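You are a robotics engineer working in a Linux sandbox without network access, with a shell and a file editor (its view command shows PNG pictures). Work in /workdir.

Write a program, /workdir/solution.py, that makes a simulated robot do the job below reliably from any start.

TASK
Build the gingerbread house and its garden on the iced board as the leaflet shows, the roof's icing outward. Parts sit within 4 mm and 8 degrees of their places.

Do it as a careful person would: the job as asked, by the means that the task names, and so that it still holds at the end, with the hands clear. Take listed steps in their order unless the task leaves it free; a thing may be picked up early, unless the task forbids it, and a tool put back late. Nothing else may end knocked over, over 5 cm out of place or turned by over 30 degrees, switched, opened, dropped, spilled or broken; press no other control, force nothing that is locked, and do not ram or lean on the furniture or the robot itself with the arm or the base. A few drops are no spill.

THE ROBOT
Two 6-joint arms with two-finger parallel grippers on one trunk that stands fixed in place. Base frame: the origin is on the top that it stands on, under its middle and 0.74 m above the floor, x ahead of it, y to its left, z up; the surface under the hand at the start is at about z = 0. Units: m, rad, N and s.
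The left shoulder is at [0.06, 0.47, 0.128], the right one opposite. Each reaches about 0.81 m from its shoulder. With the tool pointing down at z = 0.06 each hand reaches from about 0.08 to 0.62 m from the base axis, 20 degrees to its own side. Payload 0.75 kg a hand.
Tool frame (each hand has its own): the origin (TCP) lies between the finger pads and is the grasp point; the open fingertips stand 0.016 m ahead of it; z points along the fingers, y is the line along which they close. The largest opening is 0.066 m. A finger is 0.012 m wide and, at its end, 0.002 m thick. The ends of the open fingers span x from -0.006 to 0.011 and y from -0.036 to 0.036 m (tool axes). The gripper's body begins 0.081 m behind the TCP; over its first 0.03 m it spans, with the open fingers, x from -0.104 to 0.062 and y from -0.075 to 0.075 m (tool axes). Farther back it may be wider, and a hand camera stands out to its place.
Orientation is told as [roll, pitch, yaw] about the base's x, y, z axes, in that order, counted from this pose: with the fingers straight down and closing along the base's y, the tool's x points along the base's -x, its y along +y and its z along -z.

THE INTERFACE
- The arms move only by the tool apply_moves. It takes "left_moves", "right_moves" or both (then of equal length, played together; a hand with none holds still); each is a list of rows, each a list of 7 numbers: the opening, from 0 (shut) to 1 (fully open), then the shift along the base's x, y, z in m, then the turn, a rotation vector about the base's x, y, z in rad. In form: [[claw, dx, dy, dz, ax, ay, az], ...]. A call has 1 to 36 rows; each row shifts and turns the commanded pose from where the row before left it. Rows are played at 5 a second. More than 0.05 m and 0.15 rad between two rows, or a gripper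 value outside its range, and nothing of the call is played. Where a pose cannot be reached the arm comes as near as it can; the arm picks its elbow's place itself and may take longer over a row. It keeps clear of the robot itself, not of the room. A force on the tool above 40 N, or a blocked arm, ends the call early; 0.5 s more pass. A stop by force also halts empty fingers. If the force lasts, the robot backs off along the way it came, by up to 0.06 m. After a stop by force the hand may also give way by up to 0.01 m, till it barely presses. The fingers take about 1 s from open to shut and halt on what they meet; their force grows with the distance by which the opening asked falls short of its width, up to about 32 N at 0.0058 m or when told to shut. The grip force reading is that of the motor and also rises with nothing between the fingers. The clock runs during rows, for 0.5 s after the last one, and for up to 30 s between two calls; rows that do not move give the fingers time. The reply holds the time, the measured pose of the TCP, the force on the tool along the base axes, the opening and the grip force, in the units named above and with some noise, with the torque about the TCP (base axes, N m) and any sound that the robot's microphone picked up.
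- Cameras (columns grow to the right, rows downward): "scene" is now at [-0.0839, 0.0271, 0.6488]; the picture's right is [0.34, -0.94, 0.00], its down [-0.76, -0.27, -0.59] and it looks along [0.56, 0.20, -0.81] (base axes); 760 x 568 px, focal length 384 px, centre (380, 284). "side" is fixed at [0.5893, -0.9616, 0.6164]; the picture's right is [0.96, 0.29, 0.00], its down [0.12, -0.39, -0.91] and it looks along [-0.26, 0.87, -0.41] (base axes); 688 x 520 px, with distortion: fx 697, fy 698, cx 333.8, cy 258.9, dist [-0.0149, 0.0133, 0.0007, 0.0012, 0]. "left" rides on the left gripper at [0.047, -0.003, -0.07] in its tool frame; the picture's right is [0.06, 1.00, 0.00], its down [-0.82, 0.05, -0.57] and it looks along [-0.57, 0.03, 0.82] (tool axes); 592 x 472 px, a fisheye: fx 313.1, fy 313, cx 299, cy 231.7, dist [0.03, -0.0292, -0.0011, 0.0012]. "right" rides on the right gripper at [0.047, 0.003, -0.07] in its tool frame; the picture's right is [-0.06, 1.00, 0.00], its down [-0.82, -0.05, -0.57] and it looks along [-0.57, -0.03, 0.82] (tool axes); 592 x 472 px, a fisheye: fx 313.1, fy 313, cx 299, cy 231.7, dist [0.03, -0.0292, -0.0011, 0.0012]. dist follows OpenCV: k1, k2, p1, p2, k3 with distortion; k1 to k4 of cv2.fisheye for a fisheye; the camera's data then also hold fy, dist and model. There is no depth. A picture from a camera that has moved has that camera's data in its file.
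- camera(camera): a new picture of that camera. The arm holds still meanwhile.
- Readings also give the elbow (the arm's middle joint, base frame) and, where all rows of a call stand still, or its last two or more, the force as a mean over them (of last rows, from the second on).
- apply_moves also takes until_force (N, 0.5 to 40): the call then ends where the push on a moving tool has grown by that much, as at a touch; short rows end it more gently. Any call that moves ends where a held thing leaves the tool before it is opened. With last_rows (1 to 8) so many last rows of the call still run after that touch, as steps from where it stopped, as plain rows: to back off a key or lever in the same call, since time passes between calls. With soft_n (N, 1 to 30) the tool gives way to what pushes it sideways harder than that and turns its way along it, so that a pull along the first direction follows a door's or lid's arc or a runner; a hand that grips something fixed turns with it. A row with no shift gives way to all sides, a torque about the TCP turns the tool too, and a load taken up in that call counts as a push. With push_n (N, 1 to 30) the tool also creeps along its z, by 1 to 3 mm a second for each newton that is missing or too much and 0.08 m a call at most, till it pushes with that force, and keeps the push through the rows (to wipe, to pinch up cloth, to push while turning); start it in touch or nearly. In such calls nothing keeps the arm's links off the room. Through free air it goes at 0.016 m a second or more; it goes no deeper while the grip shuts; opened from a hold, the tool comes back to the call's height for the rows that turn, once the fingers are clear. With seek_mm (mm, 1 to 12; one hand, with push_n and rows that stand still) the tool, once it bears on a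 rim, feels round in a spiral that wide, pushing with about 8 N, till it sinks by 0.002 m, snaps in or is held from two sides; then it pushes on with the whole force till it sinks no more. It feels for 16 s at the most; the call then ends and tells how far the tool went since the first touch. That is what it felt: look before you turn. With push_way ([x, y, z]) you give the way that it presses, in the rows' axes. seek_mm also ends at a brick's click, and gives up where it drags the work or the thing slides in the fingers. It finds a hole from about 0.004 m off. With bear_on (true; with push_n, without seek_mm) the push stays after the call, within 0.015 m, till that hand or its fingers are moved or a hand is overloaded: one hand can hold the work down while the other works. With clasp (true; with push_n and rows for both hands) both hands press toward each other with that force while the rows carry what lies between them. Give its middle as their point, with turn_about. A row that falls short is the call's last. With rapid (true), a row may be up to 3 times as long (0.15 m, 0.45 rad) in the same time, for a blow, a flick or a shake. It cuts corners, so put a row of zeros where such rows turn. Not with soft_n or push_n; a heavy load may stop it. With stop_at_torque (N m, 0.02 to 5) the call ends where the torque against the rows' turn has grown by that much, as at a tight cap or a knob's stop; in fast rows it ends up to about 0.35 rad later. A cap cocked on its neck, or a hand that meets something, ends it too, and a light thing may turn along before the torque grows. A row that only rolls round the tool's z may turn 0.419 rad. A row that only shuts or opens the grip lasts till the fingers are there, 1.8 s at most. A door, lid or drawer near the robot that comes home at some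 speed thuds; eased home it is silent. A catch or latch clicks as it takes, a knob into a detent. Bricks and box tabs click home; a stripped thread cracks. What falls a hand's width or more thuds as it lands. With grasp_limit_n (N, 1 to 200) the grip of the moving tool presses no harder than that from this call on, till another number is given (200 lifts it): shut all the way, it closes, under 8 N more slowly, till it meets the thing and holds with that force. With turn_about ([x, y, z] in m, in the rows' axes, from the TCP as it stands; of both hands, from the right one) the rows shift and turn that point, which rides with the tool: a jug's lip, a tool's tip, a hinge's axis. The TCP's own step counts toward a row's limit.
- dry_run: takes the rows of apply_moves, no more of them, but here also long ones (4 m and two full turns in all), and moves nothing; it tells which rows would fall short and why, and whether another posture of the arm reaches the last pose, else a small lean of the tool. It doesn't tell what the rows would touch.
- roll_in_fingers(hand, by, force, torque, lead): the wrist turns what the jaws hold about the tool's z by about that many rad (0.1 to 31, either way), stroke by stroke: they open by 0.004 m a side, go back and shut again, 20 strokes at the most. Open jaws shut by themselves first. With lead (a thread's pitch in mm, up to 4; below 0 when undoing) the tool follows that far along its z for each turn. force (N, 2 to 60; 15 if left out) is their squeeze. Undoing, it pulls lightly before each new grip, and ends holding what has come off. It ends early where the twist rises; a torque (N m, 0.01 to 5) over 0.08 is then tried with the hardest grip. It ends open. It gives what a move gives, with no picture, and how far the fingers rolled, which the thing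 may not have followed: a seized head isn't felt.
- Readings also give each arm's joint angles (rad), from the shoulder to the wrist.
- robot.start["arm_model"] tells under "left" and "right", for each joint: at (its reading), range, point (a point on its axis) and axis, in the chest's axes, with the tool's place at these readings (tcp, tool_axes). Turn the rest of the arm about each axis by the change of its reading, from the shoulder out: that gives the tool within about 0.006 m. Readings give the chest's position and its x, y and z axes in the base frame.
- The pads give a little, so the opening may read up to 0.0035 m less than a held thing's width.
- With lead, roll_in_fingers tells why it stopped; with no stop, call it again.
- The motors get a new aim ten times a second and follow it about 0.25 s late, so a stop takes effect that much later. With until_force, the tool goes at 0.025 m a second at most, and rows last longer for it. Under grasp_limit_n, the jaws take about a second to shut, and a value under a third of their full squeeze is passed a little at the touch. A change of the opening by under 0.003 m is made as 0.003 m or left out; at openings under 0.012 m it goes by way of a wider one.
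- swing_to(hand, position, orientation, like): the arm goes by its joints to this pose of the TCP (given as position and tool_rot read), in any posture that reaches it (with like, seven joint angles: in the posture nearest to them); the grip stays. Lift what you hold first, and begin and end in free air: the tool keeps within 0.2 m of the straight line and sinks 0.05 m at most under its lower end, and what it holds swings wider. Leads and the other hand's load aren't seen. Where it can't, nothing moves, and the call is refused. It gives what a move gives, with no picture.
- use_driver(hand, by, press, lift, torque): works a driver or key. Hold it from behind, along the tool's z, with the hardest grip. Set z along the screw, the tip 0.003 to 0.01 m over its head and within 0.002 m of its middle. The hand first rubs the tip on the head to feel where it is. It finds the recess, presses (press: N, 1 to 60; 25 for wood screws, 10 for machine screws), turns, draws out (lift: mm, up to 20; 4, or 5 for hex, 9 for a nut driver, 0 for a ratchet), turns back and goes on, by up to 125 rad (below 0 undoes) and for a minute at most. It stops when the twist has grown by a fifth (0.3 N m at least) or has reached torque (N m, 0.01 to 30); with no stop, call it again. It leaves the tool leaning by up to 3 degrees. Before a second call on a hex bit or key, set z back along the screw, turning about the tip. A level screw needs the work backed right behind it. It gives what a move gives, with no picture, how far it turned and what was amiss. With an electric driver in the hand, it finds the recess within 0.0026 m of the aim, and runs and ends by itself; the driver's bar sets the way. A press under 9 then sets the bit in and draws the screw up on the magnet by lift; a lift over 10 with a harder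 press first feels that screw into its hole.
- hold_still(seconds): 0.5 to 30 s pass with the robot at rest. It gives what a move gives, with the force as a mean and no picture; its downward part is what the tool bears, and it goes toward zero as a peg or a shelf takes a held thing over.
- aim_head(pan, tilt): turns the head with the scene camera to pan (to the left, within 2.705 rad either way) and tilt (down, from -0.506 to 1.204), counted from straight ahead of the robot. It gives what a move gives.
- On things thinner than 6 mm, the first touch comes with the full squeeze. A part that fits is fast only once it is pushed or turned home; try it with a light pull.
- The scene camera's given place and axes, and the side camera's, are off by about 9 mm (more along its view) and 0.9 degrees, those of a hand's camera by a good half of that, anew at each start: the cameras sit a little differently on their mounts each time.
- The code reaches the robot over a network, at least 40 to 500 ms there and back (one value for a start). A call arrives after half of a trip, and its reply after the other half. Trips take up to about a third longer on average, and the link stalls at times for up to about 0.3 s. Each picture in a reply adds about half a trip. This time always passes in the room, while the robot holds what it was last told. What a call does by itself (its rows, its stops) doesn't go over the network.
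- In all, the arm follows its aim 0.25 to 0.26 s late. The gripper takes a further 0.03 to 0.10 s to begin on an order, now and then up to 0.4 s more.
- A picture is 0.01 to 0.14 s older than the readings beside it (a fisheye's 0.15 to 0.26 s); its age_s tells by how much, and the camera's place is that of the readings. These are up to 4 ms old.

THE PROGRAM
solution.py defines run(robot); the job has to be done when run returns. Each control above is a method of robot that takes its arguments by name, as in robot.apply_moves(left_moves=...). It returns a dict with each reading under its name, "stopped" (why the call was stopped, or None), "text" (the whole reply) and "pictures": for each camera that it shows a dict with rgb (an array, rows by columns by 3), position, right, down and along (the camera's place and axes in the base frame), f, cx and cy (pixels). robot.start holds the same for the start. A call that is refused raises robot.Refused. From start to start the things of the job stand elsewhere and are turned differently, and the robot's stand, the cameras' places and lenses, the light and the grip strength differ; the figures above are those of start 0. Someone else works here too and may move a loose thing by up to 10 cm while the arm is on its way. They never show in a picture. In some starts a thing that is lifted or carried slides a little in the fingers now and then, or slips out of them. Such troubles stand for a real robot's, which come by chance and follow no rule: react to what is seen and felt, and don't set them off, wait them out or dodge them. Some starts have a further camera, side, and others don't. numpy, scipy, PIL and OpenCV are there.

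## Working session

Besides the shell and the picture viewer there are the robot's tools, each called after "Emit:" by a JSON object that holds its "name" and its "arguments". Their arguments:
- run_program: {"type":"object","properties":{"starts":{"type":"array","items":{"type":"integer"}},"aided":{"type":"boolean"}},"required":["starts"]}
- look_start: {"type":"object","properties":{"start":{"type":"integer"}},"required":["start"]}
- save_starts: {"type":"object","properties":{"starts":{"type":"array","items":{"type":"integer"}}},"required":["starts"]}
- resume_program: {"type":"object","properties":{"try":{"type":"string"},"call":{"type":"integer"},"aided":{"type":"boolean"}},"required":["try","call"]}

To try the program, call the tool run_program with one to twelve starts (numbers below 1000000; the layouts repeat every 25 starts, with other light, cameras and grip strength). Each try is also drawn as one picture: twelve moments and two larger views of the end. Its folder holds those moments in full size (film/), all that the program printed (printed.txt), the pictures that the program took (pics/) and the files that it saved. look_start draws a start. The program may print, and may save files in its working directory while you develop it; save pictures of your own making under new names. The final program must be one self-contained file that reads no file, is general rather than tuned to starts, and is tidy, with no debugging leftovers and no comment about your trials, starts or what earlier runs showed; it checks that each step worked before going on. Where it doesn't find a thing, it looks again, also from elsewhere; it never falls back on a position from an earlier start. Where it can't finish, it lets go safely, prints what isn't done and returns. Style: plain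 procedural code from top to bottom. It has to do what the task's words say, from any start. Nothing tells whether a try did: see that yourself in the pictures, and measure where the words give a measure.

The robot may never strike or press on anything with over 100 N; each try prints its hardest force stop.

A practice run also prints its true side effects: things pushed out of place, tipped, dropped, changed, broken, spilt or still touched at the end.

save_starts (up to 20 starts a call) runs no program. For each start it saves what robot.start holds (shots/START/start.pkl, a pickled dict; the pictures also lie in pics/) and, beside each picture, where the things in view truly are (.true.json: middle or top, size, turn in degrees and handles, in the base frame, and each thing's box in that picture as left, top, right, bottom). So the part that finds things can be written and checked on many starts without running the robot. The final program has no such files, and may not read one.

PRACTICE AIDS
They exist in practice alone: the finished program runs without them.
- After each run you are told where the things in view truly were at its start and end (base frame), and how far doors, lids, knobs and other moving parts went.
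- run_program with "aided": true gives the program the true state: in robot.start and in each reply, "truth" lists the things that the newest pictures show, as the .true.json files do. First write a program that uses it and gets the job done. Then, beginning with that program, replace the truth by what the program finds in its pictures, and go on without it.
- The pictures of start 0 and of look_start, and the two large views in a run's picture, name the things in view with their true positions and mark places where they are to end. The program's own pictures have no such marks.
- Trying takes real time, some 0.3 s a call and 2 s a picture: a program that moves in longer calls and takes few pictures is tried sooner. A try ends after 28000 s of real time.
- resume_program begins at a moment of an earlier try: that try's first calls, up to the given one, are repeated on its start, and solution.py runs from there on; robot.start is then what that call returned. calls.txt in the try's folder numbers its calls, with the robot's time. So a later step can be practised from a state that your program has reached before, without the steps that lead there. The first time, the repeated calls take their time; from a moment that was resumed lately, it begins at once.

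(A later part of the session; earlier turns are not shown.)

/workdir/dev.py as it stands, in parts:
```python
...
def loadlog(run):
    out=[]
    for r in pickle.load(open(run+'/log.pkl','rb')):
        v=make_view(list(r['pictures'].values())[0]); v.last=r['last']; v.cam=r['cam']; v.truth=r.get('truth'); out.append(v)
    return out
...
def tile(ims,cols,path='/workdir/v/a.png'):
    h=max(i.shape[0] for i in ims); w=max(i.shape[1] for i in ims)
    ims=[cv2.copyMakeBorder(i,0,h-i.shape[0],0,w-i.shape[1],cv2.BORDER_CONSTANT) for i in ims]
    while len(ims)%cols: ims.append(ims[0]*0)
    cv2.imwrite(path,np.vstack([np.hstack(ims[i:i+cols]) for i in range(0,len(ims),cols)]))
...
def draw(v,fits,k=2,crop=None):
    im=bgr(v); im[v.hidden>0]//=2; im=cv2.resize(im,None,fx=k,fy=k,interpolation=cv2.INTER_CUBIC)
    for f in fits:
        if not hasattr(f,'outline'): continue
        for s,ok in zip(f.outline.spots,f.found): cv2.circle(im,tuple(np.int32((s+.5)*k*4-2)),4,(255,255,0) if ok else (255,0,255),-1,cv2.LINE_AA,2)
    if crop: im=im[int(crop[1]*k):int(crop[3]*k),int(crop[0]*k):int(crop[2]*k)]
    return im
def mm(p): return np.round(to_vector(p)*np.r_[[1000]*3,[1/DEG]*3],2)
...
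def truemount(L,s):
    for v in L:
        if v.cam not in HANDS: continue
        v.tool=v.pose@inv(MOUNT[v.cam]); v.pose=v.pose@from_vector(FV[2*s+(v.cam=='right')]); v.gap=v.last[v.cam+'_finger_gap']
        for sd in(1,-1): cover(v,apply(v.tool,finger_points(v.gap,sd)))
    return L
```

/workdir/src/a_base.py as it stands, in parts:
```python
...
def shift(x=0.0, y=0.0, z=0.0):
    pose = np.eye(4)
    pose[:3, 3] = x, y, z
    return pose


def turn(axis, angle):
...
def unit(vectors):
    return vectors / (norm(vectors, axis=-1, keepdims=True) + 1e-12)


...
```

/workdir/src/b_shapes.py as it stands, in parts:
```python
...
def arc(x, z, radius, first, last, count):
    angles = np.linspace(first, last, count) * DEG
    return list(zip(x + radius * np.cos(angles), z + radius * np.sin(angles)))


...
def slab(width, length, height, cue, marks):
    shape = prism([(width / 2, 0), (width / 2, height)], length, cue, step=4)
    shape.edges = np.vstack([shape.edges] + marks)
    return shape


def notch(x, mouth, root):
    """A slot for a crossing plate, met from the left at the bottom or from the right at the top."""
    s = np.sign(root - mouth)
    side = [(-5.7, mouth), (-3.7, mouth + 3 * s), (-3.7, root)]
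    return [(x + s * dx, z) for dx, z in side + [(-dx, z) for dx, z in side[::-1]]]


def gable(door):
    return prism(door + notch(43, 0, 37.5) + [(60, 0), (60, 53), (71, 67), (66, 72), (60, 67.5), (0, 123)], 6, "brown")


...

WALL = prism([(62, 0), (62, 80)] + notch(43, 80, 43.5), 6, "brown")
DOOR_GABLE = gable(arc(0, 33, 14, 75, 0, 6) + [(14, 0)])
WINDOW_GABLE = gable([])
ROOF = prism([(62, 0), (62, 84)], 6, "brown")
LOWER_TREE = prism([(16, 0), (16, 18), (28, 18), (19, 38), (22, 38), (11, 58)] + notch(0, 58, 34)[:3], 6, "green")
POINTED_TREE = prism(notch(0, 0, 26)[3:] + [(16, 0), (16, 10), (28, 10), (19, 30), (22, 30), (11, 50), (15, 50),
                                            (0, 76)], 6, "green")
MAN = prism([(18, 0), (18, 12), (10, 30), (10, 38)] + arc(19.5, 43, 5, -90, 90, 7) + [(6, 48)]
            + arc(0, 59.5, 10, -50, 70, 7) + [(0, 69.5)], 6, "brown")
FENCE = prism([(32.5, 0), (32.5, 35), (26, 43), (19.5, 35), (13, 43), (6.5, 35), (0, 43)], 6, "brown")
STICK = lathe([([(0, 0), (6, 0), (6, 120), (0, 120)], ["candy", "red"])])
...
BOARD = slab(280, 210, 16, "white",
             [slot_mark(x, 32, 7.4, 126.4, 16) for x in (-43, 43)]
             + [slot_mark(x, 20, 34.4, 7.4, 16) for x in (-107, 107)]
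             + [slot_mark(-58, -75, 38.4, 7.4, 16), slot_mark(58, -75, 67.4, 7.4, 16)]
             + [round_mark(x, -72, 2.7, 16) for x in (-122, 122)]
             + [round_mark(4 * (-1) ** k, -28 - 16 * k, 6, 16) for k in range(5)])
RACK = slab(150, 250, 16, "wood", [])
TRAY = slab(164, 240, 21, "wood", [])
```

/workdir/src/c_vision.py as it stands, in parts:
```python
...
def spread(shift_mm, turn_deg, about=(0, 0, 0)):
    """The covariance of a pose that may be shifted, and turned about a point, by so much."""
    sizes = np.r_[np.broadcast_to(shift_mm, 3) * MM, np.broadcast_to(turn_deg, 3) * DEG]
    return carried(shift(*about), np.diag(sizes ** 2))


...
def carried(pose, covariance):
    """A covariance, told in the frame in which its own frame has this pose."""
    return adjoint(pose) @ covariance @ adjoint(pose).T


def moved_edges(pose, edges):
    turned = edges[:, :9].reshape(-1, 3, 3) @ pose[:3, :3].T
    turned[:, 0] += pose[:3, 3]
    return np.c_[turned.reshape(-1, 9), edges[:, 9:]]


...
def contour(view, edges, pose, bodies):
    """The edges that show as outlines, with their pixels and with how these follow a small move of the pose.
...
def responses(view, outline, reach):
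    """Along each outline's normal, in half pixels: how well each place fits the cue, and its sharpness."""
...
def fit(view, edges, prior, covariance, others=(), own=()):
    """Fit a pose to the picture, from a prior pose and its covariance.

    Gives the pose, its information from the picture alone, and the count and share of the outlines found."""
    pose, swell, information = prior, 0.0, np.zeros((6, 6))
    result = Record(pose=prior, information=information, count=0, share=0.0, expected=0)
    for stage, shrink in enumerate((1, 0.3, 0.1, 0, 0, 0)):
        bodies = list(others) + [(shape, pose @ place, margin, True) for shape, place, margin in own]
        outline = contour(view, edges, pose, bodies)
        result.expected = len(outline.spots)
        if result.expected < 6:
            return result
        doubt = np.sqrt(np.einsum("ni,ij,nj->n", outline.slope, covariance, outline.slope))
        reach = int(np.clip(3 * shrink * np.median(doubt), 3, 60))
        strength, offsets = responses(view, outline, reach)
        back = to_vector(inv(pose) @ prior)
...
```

View /workdir/v/a.png

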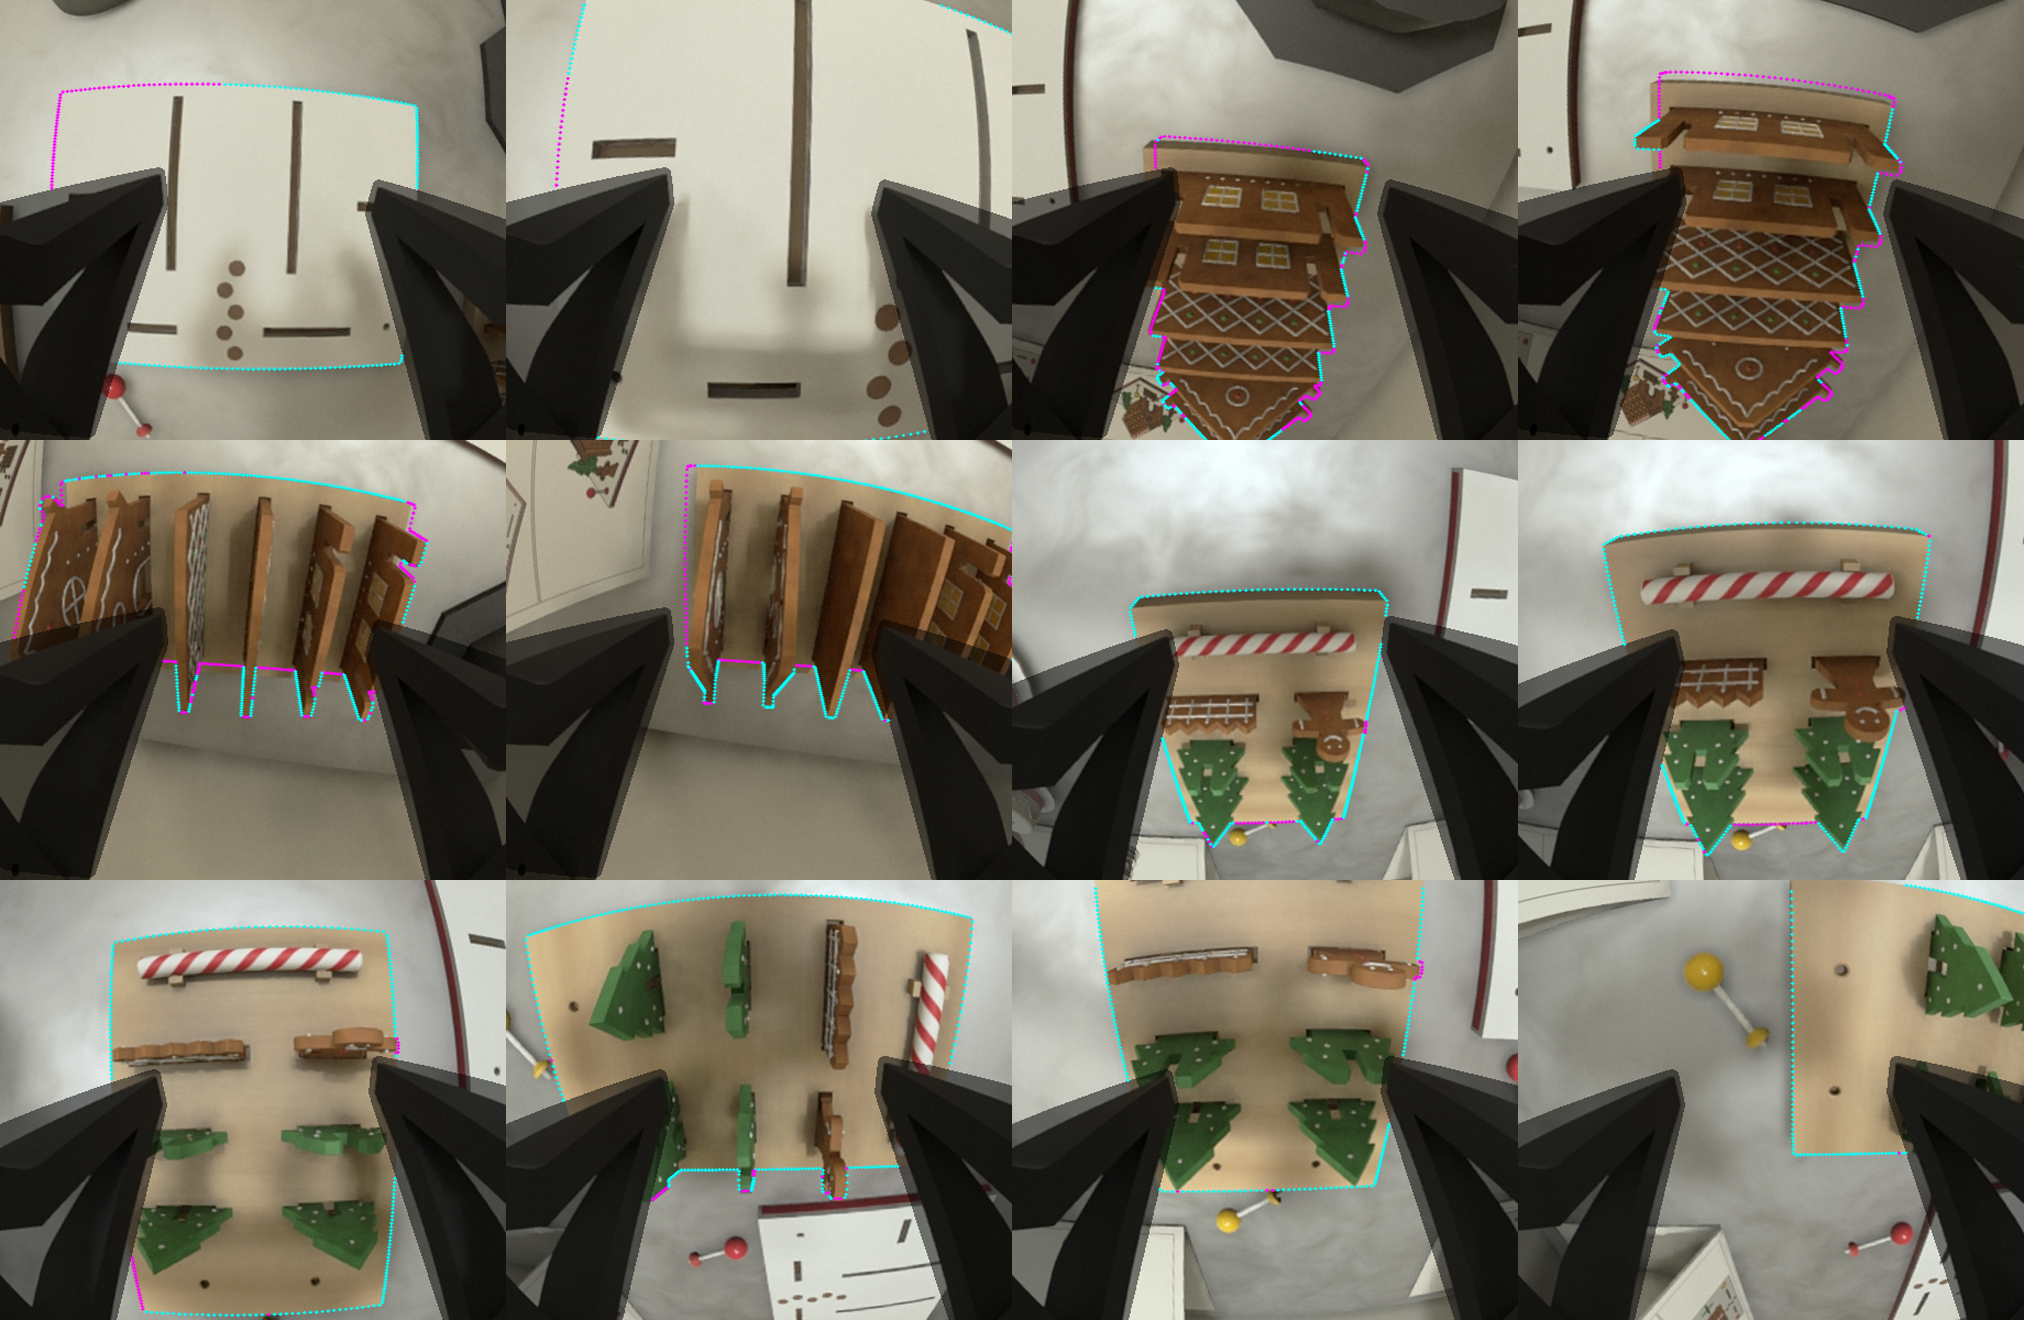

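```bash
cd /workdir && python - <<'E'
import re
s=open('src/c_vision.py').read()
s=s.replace("[(shape, pose @ place, margin, True) for shape, place, margin in own]","[(shape, pose @ place, margin, beyond) for shape, place, margin, beyond in own]")
open('src/c_vision.py','w').write(s)
s=open('src/b_shapes.py').read()
s=s.replace("RACK = slab(150, 250,","RACK = slab(160, 240,").replace("TRAY = slab(164, 240,","TRAY = slab(164, 244,")
open('src/b_shapes.py','w').write(s)
E
cat > shapeba.py <<'E'
from dev import *
import collections
class BA:
    def __init__(s): s.keys={}; s.items=[]
    def add(s,v,f,E,labels,cov):
        o=contour(v,E,f.pose,[]); sel=np.isin(o.index,f.outline.index)
        for k in('index','spots','way','slope','cues'): setattr(o,k,getattr(o,k)[sel])
        st,off=responses(v,o,6); c=np.argmax(st*np.exp(-.5*(off/4)**2),1); r=np.arange(len(c)); ok=st[r,c]>.4
        rows=[]
        for i in np.flatnonzero(ok):
            rows.append([(s.keys.setdefault(k,len(s.keys)),o.slope[i,:3]@d/1000) for k,d in labels[o.index[i]]])
        s.items.append((np.c_[o.slope[ok],np.ones(ok.sum())],off[r,c][ok],rows,block_diag(inv(cov),1/.1**2)))
    def solve(s,sd=1.0):
        n=len(s.keys); x=np.zeros(n); ys=[np.zeros(7) for _ in s.items]
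        for w0 in (3,2,1,.7,.5,.4,.4,.3,.3):
            H=np.eye(n)/sd**2; g=np.zeros(n); tmp=[]
            for (J,r,rows,P),y in zip(s.items,ys):
                A=np.zeros((len(r),n))
                for i,row in enumerate(rows):
                    for k,d in row: A[i,k]+=d
                e=r-A@x-J@y; w=1/(1+(e/w0)**2)**2/.3**2
                N=inv(J.T*w@J+P); C=A.T*w@J; H+=A.T*w@A-C@N@C.T; g+=A.T*w@r-C@N@(J.T*w@r); tmp.append((N,J,w,r,A))
            x=np.linalg.solve(H,g); ys=[N@(J.T*w@(r-A@x)) for N,J,w,r,A in tmp]
        e=np.concatenate([r-A@x-J@y for (N,J,w,r,A),y in zip(tmp,ys)]); print('median',np.median(abs(e)),'swell',np.mean([y[6] for y in ys]))
        S=np.sqrt(np.diag(inv(H)))
        for k,i in sorted(s.keys.items(),key=lambda t:str(t[0])):
            if S[i]<sd*.5: print(k,'%.2f +-%.2f'%(x[i],S[i]))
def labels(name,shape,P=np.eye(4),ends=True):
    out=[]; o=shape.outline; nx=np.roll(o,-1,0)
    for e in shape.edges:
        p=e[:3]; l=[]
        if shape.round: out.append([]); continue
        if e[3:6]@e[6:9]<-.99:
            d=unit(e[3:6]+e[6:9]); out.append([((name,'mark',tuple(np.round(d,1).tolist()),round(float(p@d)*1000)),P[:3,:3]@d)] if abs(d).max()>.99 and 0 else []); continue
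        N=np.array([e[3:6],e[6:9]]); D=np.linalg.pinv(N).T
        for n,d in zip(N,D):
            if abs(n[1])>.99: l.append(((name,'y',int(n[1])) if shape.half>.01 else (name,'y'),P[:3,:3]@d)); continue
            q=p[::2]; run=nx-o; t=np.clip(((q-o)*run).sum(1)/(run**2).sum(1),0,1); dist=norm(o+t[:,None]*run-q,axis=1)+(abs(unit(run)@n[::2])>.01)
            k=np.argmin(dist); a,b=o[k]*1000,nx[k]*1000; tt=t[k]
            if a[0]+b[0]<0: a,b,tt=b*(-1,1),a*(-1,1),1-tt
            key=(name,'%.1f,%.1f>%.1f,%.1f'%(*a,*b))
            if norm(a-b)>15 and abs(n).max()<.99: l+=[(key+('a',),P[:3,:3]@d*(1-tt)),(key+('b',),P[:3,:3]@d*tt)]
            else: l.append((key,P[:3,:3]@d))
        out.append(l)
    return out
NM={id(v):k for k,v in globals().items() if isinstance(v,Record)}
E
cat > t1.py <<'E'
from shapeba import *
L=truemount(loadlog('runs/005_start0'),0)
B=shift(.227,.148)@turn('z',93*DEG); R=shift(.404,.452)@turn('z',-83*DEG)@shift(y=-.06); T=shift(.246,-.124)@turn('z',-91*DEG)@shift(y=.095)
rack=[(s,shift(0,-.1+.04*k,.008)) for k,s in enumerate((WALL,WALL,ROOF,ROOF,DOOR_GABLE,WINDOW_GABLE))]
tray=[(MAN,shift(-.044,-.045,.013)),(FENCE,shift(.036,-.045,.013))]+[(s,shift(x,y,.013)) for x in(-.042,.042) for s,y in((LOWER_TREE,0),(POINTED_TREE,.045))]+[(STICK,shift(-.06,-.095,.03)@turn('y',np.pi/2))]
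ims=[]; ba=BA()
for i,base,P,parts in [(i,BOARD,B,[]) for i in range(8,16)]+[(i,RACK,R,rack) for i in(16,17,18,19,20)]+[(i,TRAY,T,tray) for i in(21,22,24,25,23,26)]:
    v=L[i]
    E=np.vstack([base.edges]+[moved_edges(p,s.edges) for s,p in parts]); cov=carried(inv(P)@v.tool,spread(6,2.5,(0,0,-.2)))
    f=fit(v,E,P,cov,own=[(base,np.eye(4),0,False)]*bool(parts)+[(s,p,0,True) for s,p in parts if not s.round])
    ba.add(v,f,E,sum([labels(NM[id(s)],s,p) for s,p in [(base,np.eye(4))]+parts],[]),cov)
    print(i,f.count,f.expected,round(f.swell,2),mm(inv(P)@f.pose))
    if i in(8,11,16,19,22,25): ims.append(draw(v,[f],1.4,(60,0,520,400)))
tile(ims,3); ba.solve()
E
python t1.py
```

```text
8 371 437 -0.14 [-14.34   3.95   0.63   0.1    2.94  -1.88]
9 387 396 -0.12 [-11.12   3.34   0.42  -0.17   2.91  -1.75]
10 243 259 -0.13 [-6.48  4.46  3.25 -0.53  2.77 -1.65]
11 288 309 -0.11 [-7.5   1.12 -3.34 -0.26  2.9  -1.72]
12 266 332 -0.1 [-9.32  3.22  0.52 -0.26  2.8  -1.56]
13 297 299 -0.12 [-5.36  2.32 -0.5  -0.36  2.85 -1.77]
14 274 283 -0.14 [-6.99  5.97  0.54  0.38  1.53 -2.5 ]
15 318 324 -0.09 [-7.26  4.21 -0.96  0.44  1.54 -2.59]
16 322 427 -0.28 [14.82 -0.18  3.67  0.91 -1.58 -2.8 ]
17 417 567 -0.35 [10.98  0.71  3.1   1.01 -1.29 -2.69]
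18 447 685 -0.19 [ 5.42  1.48  0.87  0.78 -0.41 -2.65]
19 541 799 -0.25 [ 8.25  2.    0.17  0.64 -1.29 -2.72]
20 432 720 -0.15 [ 0.12  3.39  0.22  1.18  0.57 -2.65]
21 429 773 -0.01 [20.3  -1.07 -3.22 -1.53 -1.8  -2.24]
22 383 780 -0.07 [16.36  1.13 -3.99 -0.49 -1.72 -2.35]
24 473 785 -0.03 [ 9.97 -2.61  4.49 -2.49 -1.66 -1.04]
25 443 693 -0.08 [10.74 -1.73  0.03 -2.24 -1.36 -2.17]
23 361 532 0.21 [10.94 -3.27 -0.33 -2.38 -1.34 -2.11]
26 227 376 0.3 [ 2.3  -4.18  5.32 -2.21 -0.72 -2.06]
median 0.14891591222270298 swell -0.05102461109441768
('BOARD', '140.0,0.0>140.0,16.0') 0.02 +-0.06
('BOARD', '140.0,16.0>-140.0,16.0') 0.23 +-0.06
('BOARD', 'y', -1) -0.24 +-0.05
('BOARD', 'y', 1) -0.13 +-0.05
('DOOR_GABLE', '-3.6,46.5>3.6,46.5') -2.68 +-0.34
('DOOR_GABLE', '12.1,40.0>13.5,36.6') -3.03 +-0.30
('DOOR_GABLE', '14.0,33.0>14.0,0.0') -0.75 +-0.21
('DOOR_GABLE', '3.6,46.5>7.0,45.1') -2.35 +-0.36
('DOOR_GABLE', '39.3,3.0>39.3,37.5') -0.20 +-0.19
('DOOR_GABLE', '46.7,37.5>46.7,3.0') -0.14 +-0.11
('DOOR_GABLE', '60.0,0.0>60.0,53.0') -0.42 +-0.06
('DOOR_GABLE', '60.0,53.0>71.0,67.0', 'a') 1.60 +-0.23
('DOOR_GABLE', '60.0,53.0>71.0,67.0', 'b') 0.57 +-0.18
('DOOR_GABLE', '60.0,67.5>-0.0,123.0', 'a') -1.05 +-0.22
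('DOOR_GABLE', '60.0,67.5>-0.0,123.0', 'b') 3.11 +-0.31
('DOOR_GABLE', '60.0,67.5>0.0,123.0', 'a') -0.74 +-0.22
('DOOR_GABLE', '66.0,72.0>60.0,67.5') -1.95 +-0.21
('DOOR_GABLE', '7.0,45.1>9.9,42.9') -2.53 +-0.40
('DOOR_GABLE', '71.0,67.0>66.0,72.0') -1.42 +-0.18
('DOOR_GABLE', '9.9,42.9>12.1,40.0') -2.89 +-0.31
('DOOR_GABLE', 'y') -0.02 +-0.04
('FENCE', '13.0,43.0>6.5,35.0') -0.04 +-0.09
('FENCE', '19.5,35.0>13.0,43.0') 0.00 +-0.08
('FENCE', '26.0,43.0>19.5,35.0') -0.02 +-0.10
('FENCE', '32.5,0.0>32.5,35.0') -0.14 +-0.04
('FENCE', '32.5,35.0>26.0,43.0') -0.20 +-0.08
('FENCE', '6.5,35.0>-0.0,43.0') -0.00 +-0.11
('FENCE', '6.5,35.0>0.0,43.0') -0.02 +-0.11
('FENCE', 'y') -0.16 +-0.03
('LOWER_TREE', '11.0,58.0>5.7,58.0') -0.70 +-0.12
('LOWER_TREE', '16.0,0.0>16.0,18.0') -0.18 +-0.10
('LOWER_TREE', '16.0,18.0>28.0,18.0') 2.39 +-0.09
('LOWER_TREE', '19.0,38.0>22.0,38.0') 2.08 +-0.11
('LOWER_TREE', '22.0,38.0>11.0,58.0', 'a') -0.49 +-0.05
('LOWER_TREE', '22.0,38.0>11.0,58.0', 'b') 0.50 +-0.07
('LOWER_TREE', '28.0,18.0>19.0,38.0', 'a') -1.26 +-0.05
('LOWER_TREE', '28.0,18.0>19.0,38.0', 'b') -3.40 +-0.12
('LOWER_TREE', '3.7,34.0>-3.7,34.0') -1.58 +-0.16
('LOWER_TREE', '3.7,55.0>3.7,34.0') -0.17 +-0.04
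('LOWER_TREE', '5.7,58.0>3.7,55.0') -0.56 +-0.11
('LOWER_TREE', 'y') -0.18 +-0.02
('MAN', '10.0,30.0>10.0,38.0') -0.19 +-0.12
('MAN', '10.0,38.0>19.5,38.0') 1.91 +-0.14
('MAN', '18.0,0.0>18.0,12.0') 1.13 +-0.18
('MAN', '18.0,12.0>10.0,30.0', 'a') -1.41 +-0.12
('MAN', '18.0,12.0>10.0,30.0', 'b') -1.27 +-0.18
('MAN', '19.5,38.0>22.0,38.7') 2.17 +-0.21
('MAN', '19.5,48.0>6.0,48.0') -1.60 +-0.15
('MAN', '22.0,38.7>23.8,40.5') 1.30 +-0.17
('MAN', '22.0,47.3>19.5,48.0') -2.19 +-0.19
('MAN', '23.8,40.5>24.5,43.0') 0.49 +-0.09
('MAN', '23.8,45.5>22.0,47.3') -1.49 +-0.16
('MAN', '24.5,43.0>23.8,45.5') -0.62 +-0.10
('MAN', '3.4,68.9>-0.0,69.5') -0.13 +-0.34
('MAN', '3.4,68.9>0.0,69.5') -0.04 +-0.38
('MAN', '6.0,48.0>6.4,51.8') -0.23 +-0.44
('MAN', '6.4,51.8>8.7,54.5') 0.53 +-0.17
('MAN', '6.4,67.2>3.4,68.9') -0.35 +-0.17
('MAN', '8.7,54.5>9.8,57.8') 0.51 +-0.12
('MAN', '8.7,64.5>6.4,67.2') -0.14 +-0.15
('MAN', '9.8,57.8>9.8,61.2') 0.24 +-0.12
('MAN', '9.8,61.2>8.7,64.5') 0.28 +-0.09
('MAN', 'y') -0.17 +-0.03
('POINTED_TREE', '-3.7,26.0>3.7,26.0') -0.82 +-0.18
('POINTED_TREE', '11.0,50.0>15.0,50.0') 0.26 +-0.10
('POINTED_TREE', '15.0,50.0>-0.0,76.0', 'a') 0.37 +-0.05
('POINTED_TREE', '15.0,50.0>-0.0,76.0', 'b') -0.33 +-0.06
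('POINTED_TREE', '15.0,50.0>0.0,76.0', 'a') 0.38 +-0.05
('POINTED_TREE', '15.0,50.0>0.0,76.0', 'b') -0.49 +-0.06
('POINTED_TREE', '16.0,0.0>16.0,10.0') -0.16 +-0.18
('POINTED_TREE', '16.0,10.0>28.0,10.0') 2.28 +-0.10
('POINTED_TREE', '19.0,30.0>22.0,30.0') 1.95 +-0.14
('POINTED_TREE', '22.0,30.0>11.0,50.0', 'a') -0.54 +-0.05
('POINTED_TREE', '22.0,30.0>11.0,50.0', 'b') -0.54 +-0.08
('POINTED_TREE', '28.0,10.0>19.0,30.0', 'a') -1.34 +-0.05
('POINTED_TREE', '28.0,10.0>19.0,30.0', 'b') -2.87 +-0.18
('POINTED_TREE', '3.7,26.0>3.7,3.0') -0.10 +-0.05
('POINTED_TREE', 'y') -0.27 +-0.03
('RACK', '-80.0,0.0>80.0,0.0') 0.09 +-0.41
('RACK', '80.0,0.0>80.0,16.0') -2.37 +-0.05
('RACK', '80.0,16.0>-80.0,16.0') 1.85 +-0.27
('RACK', 'y', -1) -0.05 +-0.08
('RACK', 'y', 1) 0.23 +-0.11
('ROOF', '62.0,0.0>62.0,84.0') -0.31 +-0.03
('ROOF', '62.0,84.0>-62.0,84.0') -1.14 +-0.24
('ROOF', 'y') -0.18 +-0.03
('TRAY', '-82.0,0.0>82.0,0.0') -0.01 +-0.21
('TRAY', '82.0,0.0>82.0,21.0') 0.45 +-0.03
('TRAY', '82.0,21.0>-82.0,21.0') -1.17 +-0.08
('TRAY', 'y', -1) -2.28 +-0.04
('TRAY', 'y', 1) -2.04 +-0.08
('WALL', '37.3,80.0>-37.3,80.0') -0.93 +-0.26
('WALL', '39.3,43.5>39.3,77.0') -0.16 +-0.04
('WALL', '39.3,77.0>37.3,80.0') -0.92 +-0.16
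('WALL', '46.7,43.5>39.3,43.5') -1.83 +-0.27
('WALL', '46.7,77.0>46.7,43.5') -0.14 +-0.04
('WALL', '48.7,80.0>46.7,77.0') -0.89 +-0.18
('WALL', '62.0,0.0>62.0,80.0') -0.30 +-0.04
('WALL', '62.0,80.0>48.7,80.0') -1.08 +-0.25
('WALL', 'y') -0.16 +-0.03
('WINDOW_GABLE', '46.7,37.5>46.7,3.0') 0.16 +-0.15
('WINDOW_GABLE', '60.0,0.0>60.0,53.0') -0.39 +-0.08
('WINDOW_GABLE', '60.0,53.0>71.0,67.0', 'a') 1.85 +-0.19
('WINDOW_GABLE', '60.0,53.0>71.0,67.0', 'b') 0.66 +-0.18
('WINDOW_GABLE', '60.0,67.5>-0.0,123.0', 'a') -0.54 +-0.20
('WINDOW_GABLE', '60.0,67.5>-0.0,123.0', 'b') 0.21 +-0.21
('WINDOW_GABLE', '60.0,67.5>0.0,123.0', 'a') -0.98 +-0.19
('WINDOW_GABLE', '60.0,67.5>0.0,123.0', 'b') 2.43 +-0.19
('WINDOW_GABLE', '66.0,72.0>60.0,67.5') -1.76 +-0.22
('WINDOW_GABLE', '71.0,67.0>66.0,72.0') -1.61 +-0.18
('WINDOW_GABLE', 'y') -0.13 +-0.04
```

View /workdir/v/a.png

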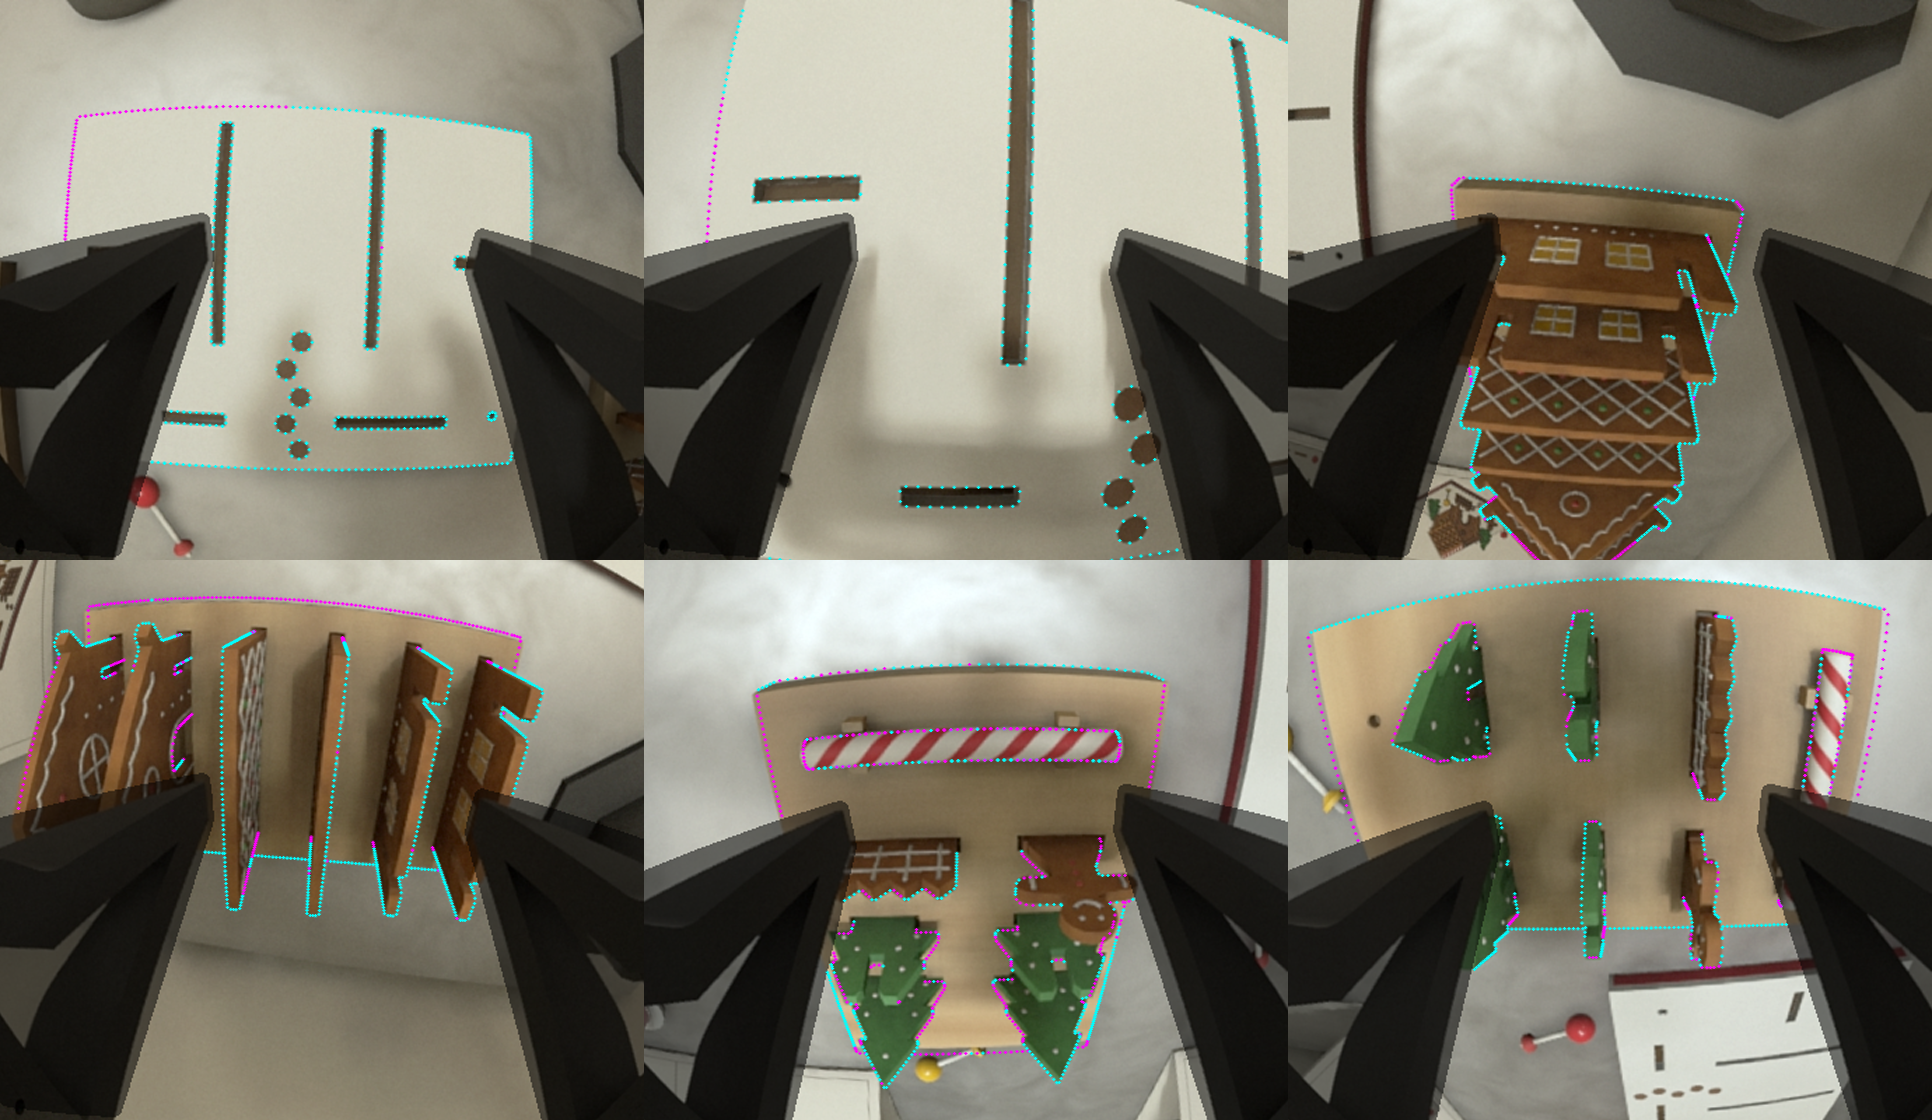

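```bash
cd /workdir && python - <<'E'
s=open('src/b_shapes.py').read()
s=s.replace("RACK = slab(160, 240,","RACK = slab(155.5, 240,").replace("TRAY = slab(164, 244, 21","TRAY = slab(165, 240, 20")
s=s.replace("[(16, 0), (16, 18), (28, 18), (19, 38), (22, 38), (11, 58)] + notch(0, 58, 34)","[(16, 0), (16, 16), (28, 16), (16, 36), (22.5, 36), (11.5, 58)] + notch(0, 58, 33)")
s=s.replace("(16, 10), (28, 10), (19, 30), (22, 30), (11, 50), (15, 50),","(16, 8), (28, 8), (16, 28), (22.5, 28), (10.5, 50), (15.5, 50),")
s=s.replace("[(18, 0), (18, 12), (10, 30), (10, 38)] + arc(19.5, 43, 5, -90, 90, 7) + [(6, 48)]","[(18, 0), (18, 8.5), (10, 28), (10, 36.5)] + arc(19.5, 41.5, 5, -90, 90, 7) + [(6, 46.5), (6, 51)]").replace("arc(0, 59.5, 10, -50, 70, 7)","arc(0, 59.5, 10, -40, 70, 7)")
s=s.replace("notch(43, 80, 43.5)","notch(43, 80, 43)").replace("(60, 53), (71, 67), (66, 72), (60, 67.5)","(60, 51.5), (71, 66.5), (66, 71), (60, 66.5)").replace("arc(0, 33, 14, 75, 0, 6)","arc(0, 35, 14, 75, 0, 6)")
open('src/b_shapes.py','w').write(s)
s=open('shapeba.py').read()
s=s.replace("H=np.eye(n)/sd**2;","H=np.diag([1/.01**2 if fixed(k) else 1/sd**2 for k in s.keys]);").replace("if S[i]<sd*.5: print(k,'%.2f +-%.2f'%(x[i],S[i]))","if S[i]<sd*.5 and abs(x[i])>.2: print(*k,'%.2f +-%.2f'%(x[i],S[i]),end=' | ')")
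s+='''
def fixed(k): return k[0] in('ROOF','BOARD') or k[1:]==('y',) or k[0]=='WALL' and k[1] in('62.0,0.0>62.0,80.0','62.0,80.0>48.7,80.0','37.3,80.0>-37.3,80.0','-62.0,0.0>62.0,0.0') or '28.0,' in k[1] and 0
'''
open('shapeba.py','w').write(s)
E
cat > t1.py <<'E'
from shapeba import *
L=truemount(loadlog('runs/005_start0'),0)
R=shift(.404,.452)@turn('z',-83*DEG)@shift(y=-.06); T=shift(.246,-.124)@turn('z',-91*DEG)@shift(y=.095)
rack=[(s,shift(0,-.1+.04*k,.008)) for k,s in enumerate((WALL,WALL,ROOF,ROOF,DOOR_GABLE,WINDOW_GABLE))]
tray=[(MAN,shift(-.044,-.045,.0125)),(FENCE,shift(.036,-.045,.0125))]+[(s,shift(x,y,.0125)) for x in(-.042,.042) for s,y in((LOWER_TREE,0),(POINTED_TREE,.045))]+[(STICK,shift(-.06,-.095,.030)@turn('y',np.pi/2))]
ims=[]; ba=BA()
for i,base,P,parts in [(i,RACK,R,rack) for i in(16,17,18,19,20)]+[(i,TRAY,T,tray) for i in(21,22,24,25,23,26)]:
    v=L[i]
    E=np.vstack([base.edges]+[moved_edges(p,s.edges) for s,p in parts]); cov=carried(inv(P)@v.tool,spread(6,2.5,(0,0,-.2)))
    own=[(base,np.eye(4),0,False)]*bool(parts)+[(s,p,0,True) for s,p in parts if not s.round]
    f=fit(v,E,P,cov,own=own)
    ba.add(v,f,E,sum([labels(NM[id(s)],s,p) for s,p in [(base,np.eye(4))]+parts],[]),cov)
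    print(i,f.count,f.expected,round(f.swell,2),end='; ')
    if base is TRAY:
        g=fit(v,STICK.edges,f.pose@parts[-1][1],spread((1,1,1),(.1,.1,.01),(0,0,.06))); print('stick',mm(inv(f.pose@parts[-1][1])@g.pose)[:3],g.count,g.expected)
    if i in(22,): ims.append(draw(v,[f],1.7,(100,50,450,400)))
L=truemount(loadlog('runs/008_start1'),1)
def toolof(r,h):
    T=shift(*r[h+'_position']); T[:3,:3]=Rotation.from_euler('xyz',r[h+'_tool_rot']).as_matrix(); return T@DOWN
for i0,sh,dz in((5,WALL,5),(14,DOOR_GABLE,11),(23,WINDOW_GABLE,11),(32,ROOF,5),(38,MAN,3)):
  for i in range(i0,i0+(3 if sh is not MAN else 1)):
    v=L[i]; h='left' if v.cam=='right' else 'right'; P=toolof(v.last,h)@shift(z=-dz*MM+sh.height)@turn('x',np.pi)
    cov=spread(14,4,(0,0,sh.height)); best=max((fit(v,sh.edges,P,cov,own=[(sh,np.eye(4),0,True)]) for _ in range(12)),key=lambda f:f.count)
    print(i,best.count,best.expected,round(best.swell,2),end='; ')
    if best.share>.5: ba.add(v,best,sh.edges,labels(NM[id(sh)],sh),cov)
    if i==i0:
        c=best.outline.spots.mean(0); ims.append(draw(v,[best],2.4,(max(0,c[0]-124),max(0,c[1]-124),c[0]+124,c[1]+124)))
tile(ims,3); ba.solve()
E
python t1.py
```

```text
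16 314 418 -0.27; 17 414 559 -0.33; 18 402 683 0.02; 19 591 802 -0.23; 20 526 722 -0.21; 21 637 779 -0.14; stick [0.24 0.1  1.06] 109 202
22 622 775 -0.1; stick [ 0.66  0.31 -0.19] 133 240
24 623 788 -0.11; stick [ 0.69 -0.42  0.12] 112 236
25 576 702 -0.18; stick [-0.04  0.03 -0.42] 57 128
23 502 542 -0.18; stick [0. 0. 0.] 0 0
26 301 376 -0.1; stick [ 0.66  0.55 -0.  ] 24 62
5 191 210 -0.15; 6 207 229 -0.51; 7 190 209 -0.18; 14 183 265 -0.01; 15 202 280 -0.52; 16 172 266 -0.02; 23 163 226 0.14; 24 191 249 -0.4; 25 156 227 0.08; 32 132 146 -0.06; 33 157 174 -0.0; 34 137 149 -0.06; 38 78 104 0.13; median 0.1603146431371067 swell -0.11202037595009962
DOOR_GABLE -3.6,48.5>3.6,48.5 -1.39 +-0.14 | DOOR_GABLE 12.1,42.0>13.5,38.6 -2.61 +-0.13 | DOOR_GABLE 13.5,38.6>14.0,35.0 1.19 +-0.18 | DOOR_GABLE 3.6,48.5>7.0,47.1 -1.31 +-0.15 | DOOR_GABLE 37.3,0.0>39.3,3.0 -0.42 +-0.17 | DOOR_GABLE 39.3,37.5>46.7,37.5 0.37 +-0.13 | DOOR_GABLE 46.7,3.0>48.7,0.0 -0.59 +-0.12 | DOOR_GABLE 46.7,37.5>46.7,3.0 -0.22 +-0.07 | DOOR_GABLE 60.0,51.5>71.0,66.5 a 0.57 +-0.13 | DOOR_GABLE 60.0,66.5>-0.0,123.0 a 0.73 +-0.08 | DOOR_GABLE 60.0,66.5>-0.0,123.0 b 3.18 +-0.11 | DOOR_GABLE 60.0,66.5>0.0,123.0 a 0.83 +-0.08 | DOOR_GABLE 60.0,66.5>0.0,123.0 b 3.00 +-0.14 | DOOR_GABLE 7.0,47.1>9.9,44.9 -1.66 +-0.14 | DOOR_GABLE 9.9,44.9>12.1,42.0 -2.02 +-0.12 | LOWER_TREE 11.5,58.0>5.7,58.0 -0.51 +-0.12 | LOWER_TREE 16.0,0.0>16.0,16.0 -0.28 +-0.12 | LOWER_TREE 16.0,16.0>28.0,16.0 0.29 +-0.09 | LOWER_TREE 28.0,16.0>16.0,36.0 a -0.32 +-0.05 | LOWER_TREE 3.7,33.0>-3.7,33.0 -0.73 +-0.11 | LOWER_TREE 5.7,58.0>3.7,55.0 -0.34 +-0.12 | MAN -18.0,0.0>18.0,0.0 0.24 +-0.34 | MAN 10.0,28.0>10.0,36.5 -0.28 +-0.08 | MAN 10.0,36.5>19.5,36.5 0.26 +-0.12 | MAN 18.0,8.5>10.0,28.0 b -0.47 +-0.10 | MAN 19.5,36.5>22.0,37.2 0.61 +-0.13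 | MAN 22.0,37.2>23.8,39.0 0.33 +-0.12 | MAN 22.0,45.8>19.5,46.5 -0.59 +-0.12 | MAN 23.8,44.0>22.0,45.8 -0.34 +-0.12 | MAN 3.4,68.9>-0.0,69.5 -0.38 +-0.35 | MAN 3.4,68.9>0.0,69.5 -0.24 +-0.39 | MAN 6.0,51.0>7.7,53.1 0.55 +-0.12 | MAN 6.2,67.3>3.4,68.9 -0.33 +-0.16 | MAN 7.7,53.1>9.3,55.8 0.50 +-0.11 | MAN 9.3,55.8>10.0,58.9 0.39 +-0.09 | MAN 9.7,62.1>8.4,65.0 0.21 +-0.08 | POINTED_TREE -3.7,26.0>3.7,26.0 -1.10 +-0.17 | POINTED_TREE 10.5,50.0>15.5,50.0 0.33 +-0.09 | POINTED_TREE 15.5,50.0>-0.0,76.0 b -0.33 +-0.05 | POINTED_TREE 15.5,50.0>0.0,76.0 b -0.55 +-0.06 | POINTED_TREE 16.0,8.0>28.0,8.0 0.27 +-0.10 | POINTED_TREE 28.0,8.0>16.0,28.0 a -0.43 +-0.05 | RACK 77.8,16.0>-77.8,16.0 2.89 +-0.13 | RACK y -1 0.20 +-0.07 | RACK y 1 0.42 +-0.10 | TRAY 82.5,20.0>-82.5,20.0 -0.28 +-0.08 | TRAY y 1 -0.43 +-0.07 | WALL 39.3,77.0>37.3,80.0 -0.31 +-0.07 | WALL 46.7,43.0>39.3,43.0 -0.33 +-0.08 | WALL 46.7,77.0>46.7,43.0 -0.25 +-0.04 | WALL 48.7,80.0>46.7,77.0 -0.59 +-0.09 | WINDOW_GABLE 37.3,0.0>39.3,3.0 -0.27 +-0.18 | WINDOW_GABLE 39.3,37.5>46.7,37.5 0.29 +-0.13 | WINDOW_GABLE 46.7,3.0>48.7,0.0 -0.50 +-0.11 | WINDOW_GABLE 48.7,0.0>60.0,0.0 -0.32 +-0.16 | WINDOW_GABLE 60.0,51.5>71.0,66.5 a 0.57 +-0.10 | WINDOW_GABLE 60.0,66.5>-0.0,123.0 a 0.85 +-0.08 | WINDOW_GABLE 60.0,66.5>-0.0,123.0 b 3.38 +-0.09 | WINDOW_GABLE 60.0,66.5>0.0,123.0 a 0.83 +-0.08 | WINDOW_GABLE 60.0,66.5>0.0,123.0 b 3.40 +-0.08 | 
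```

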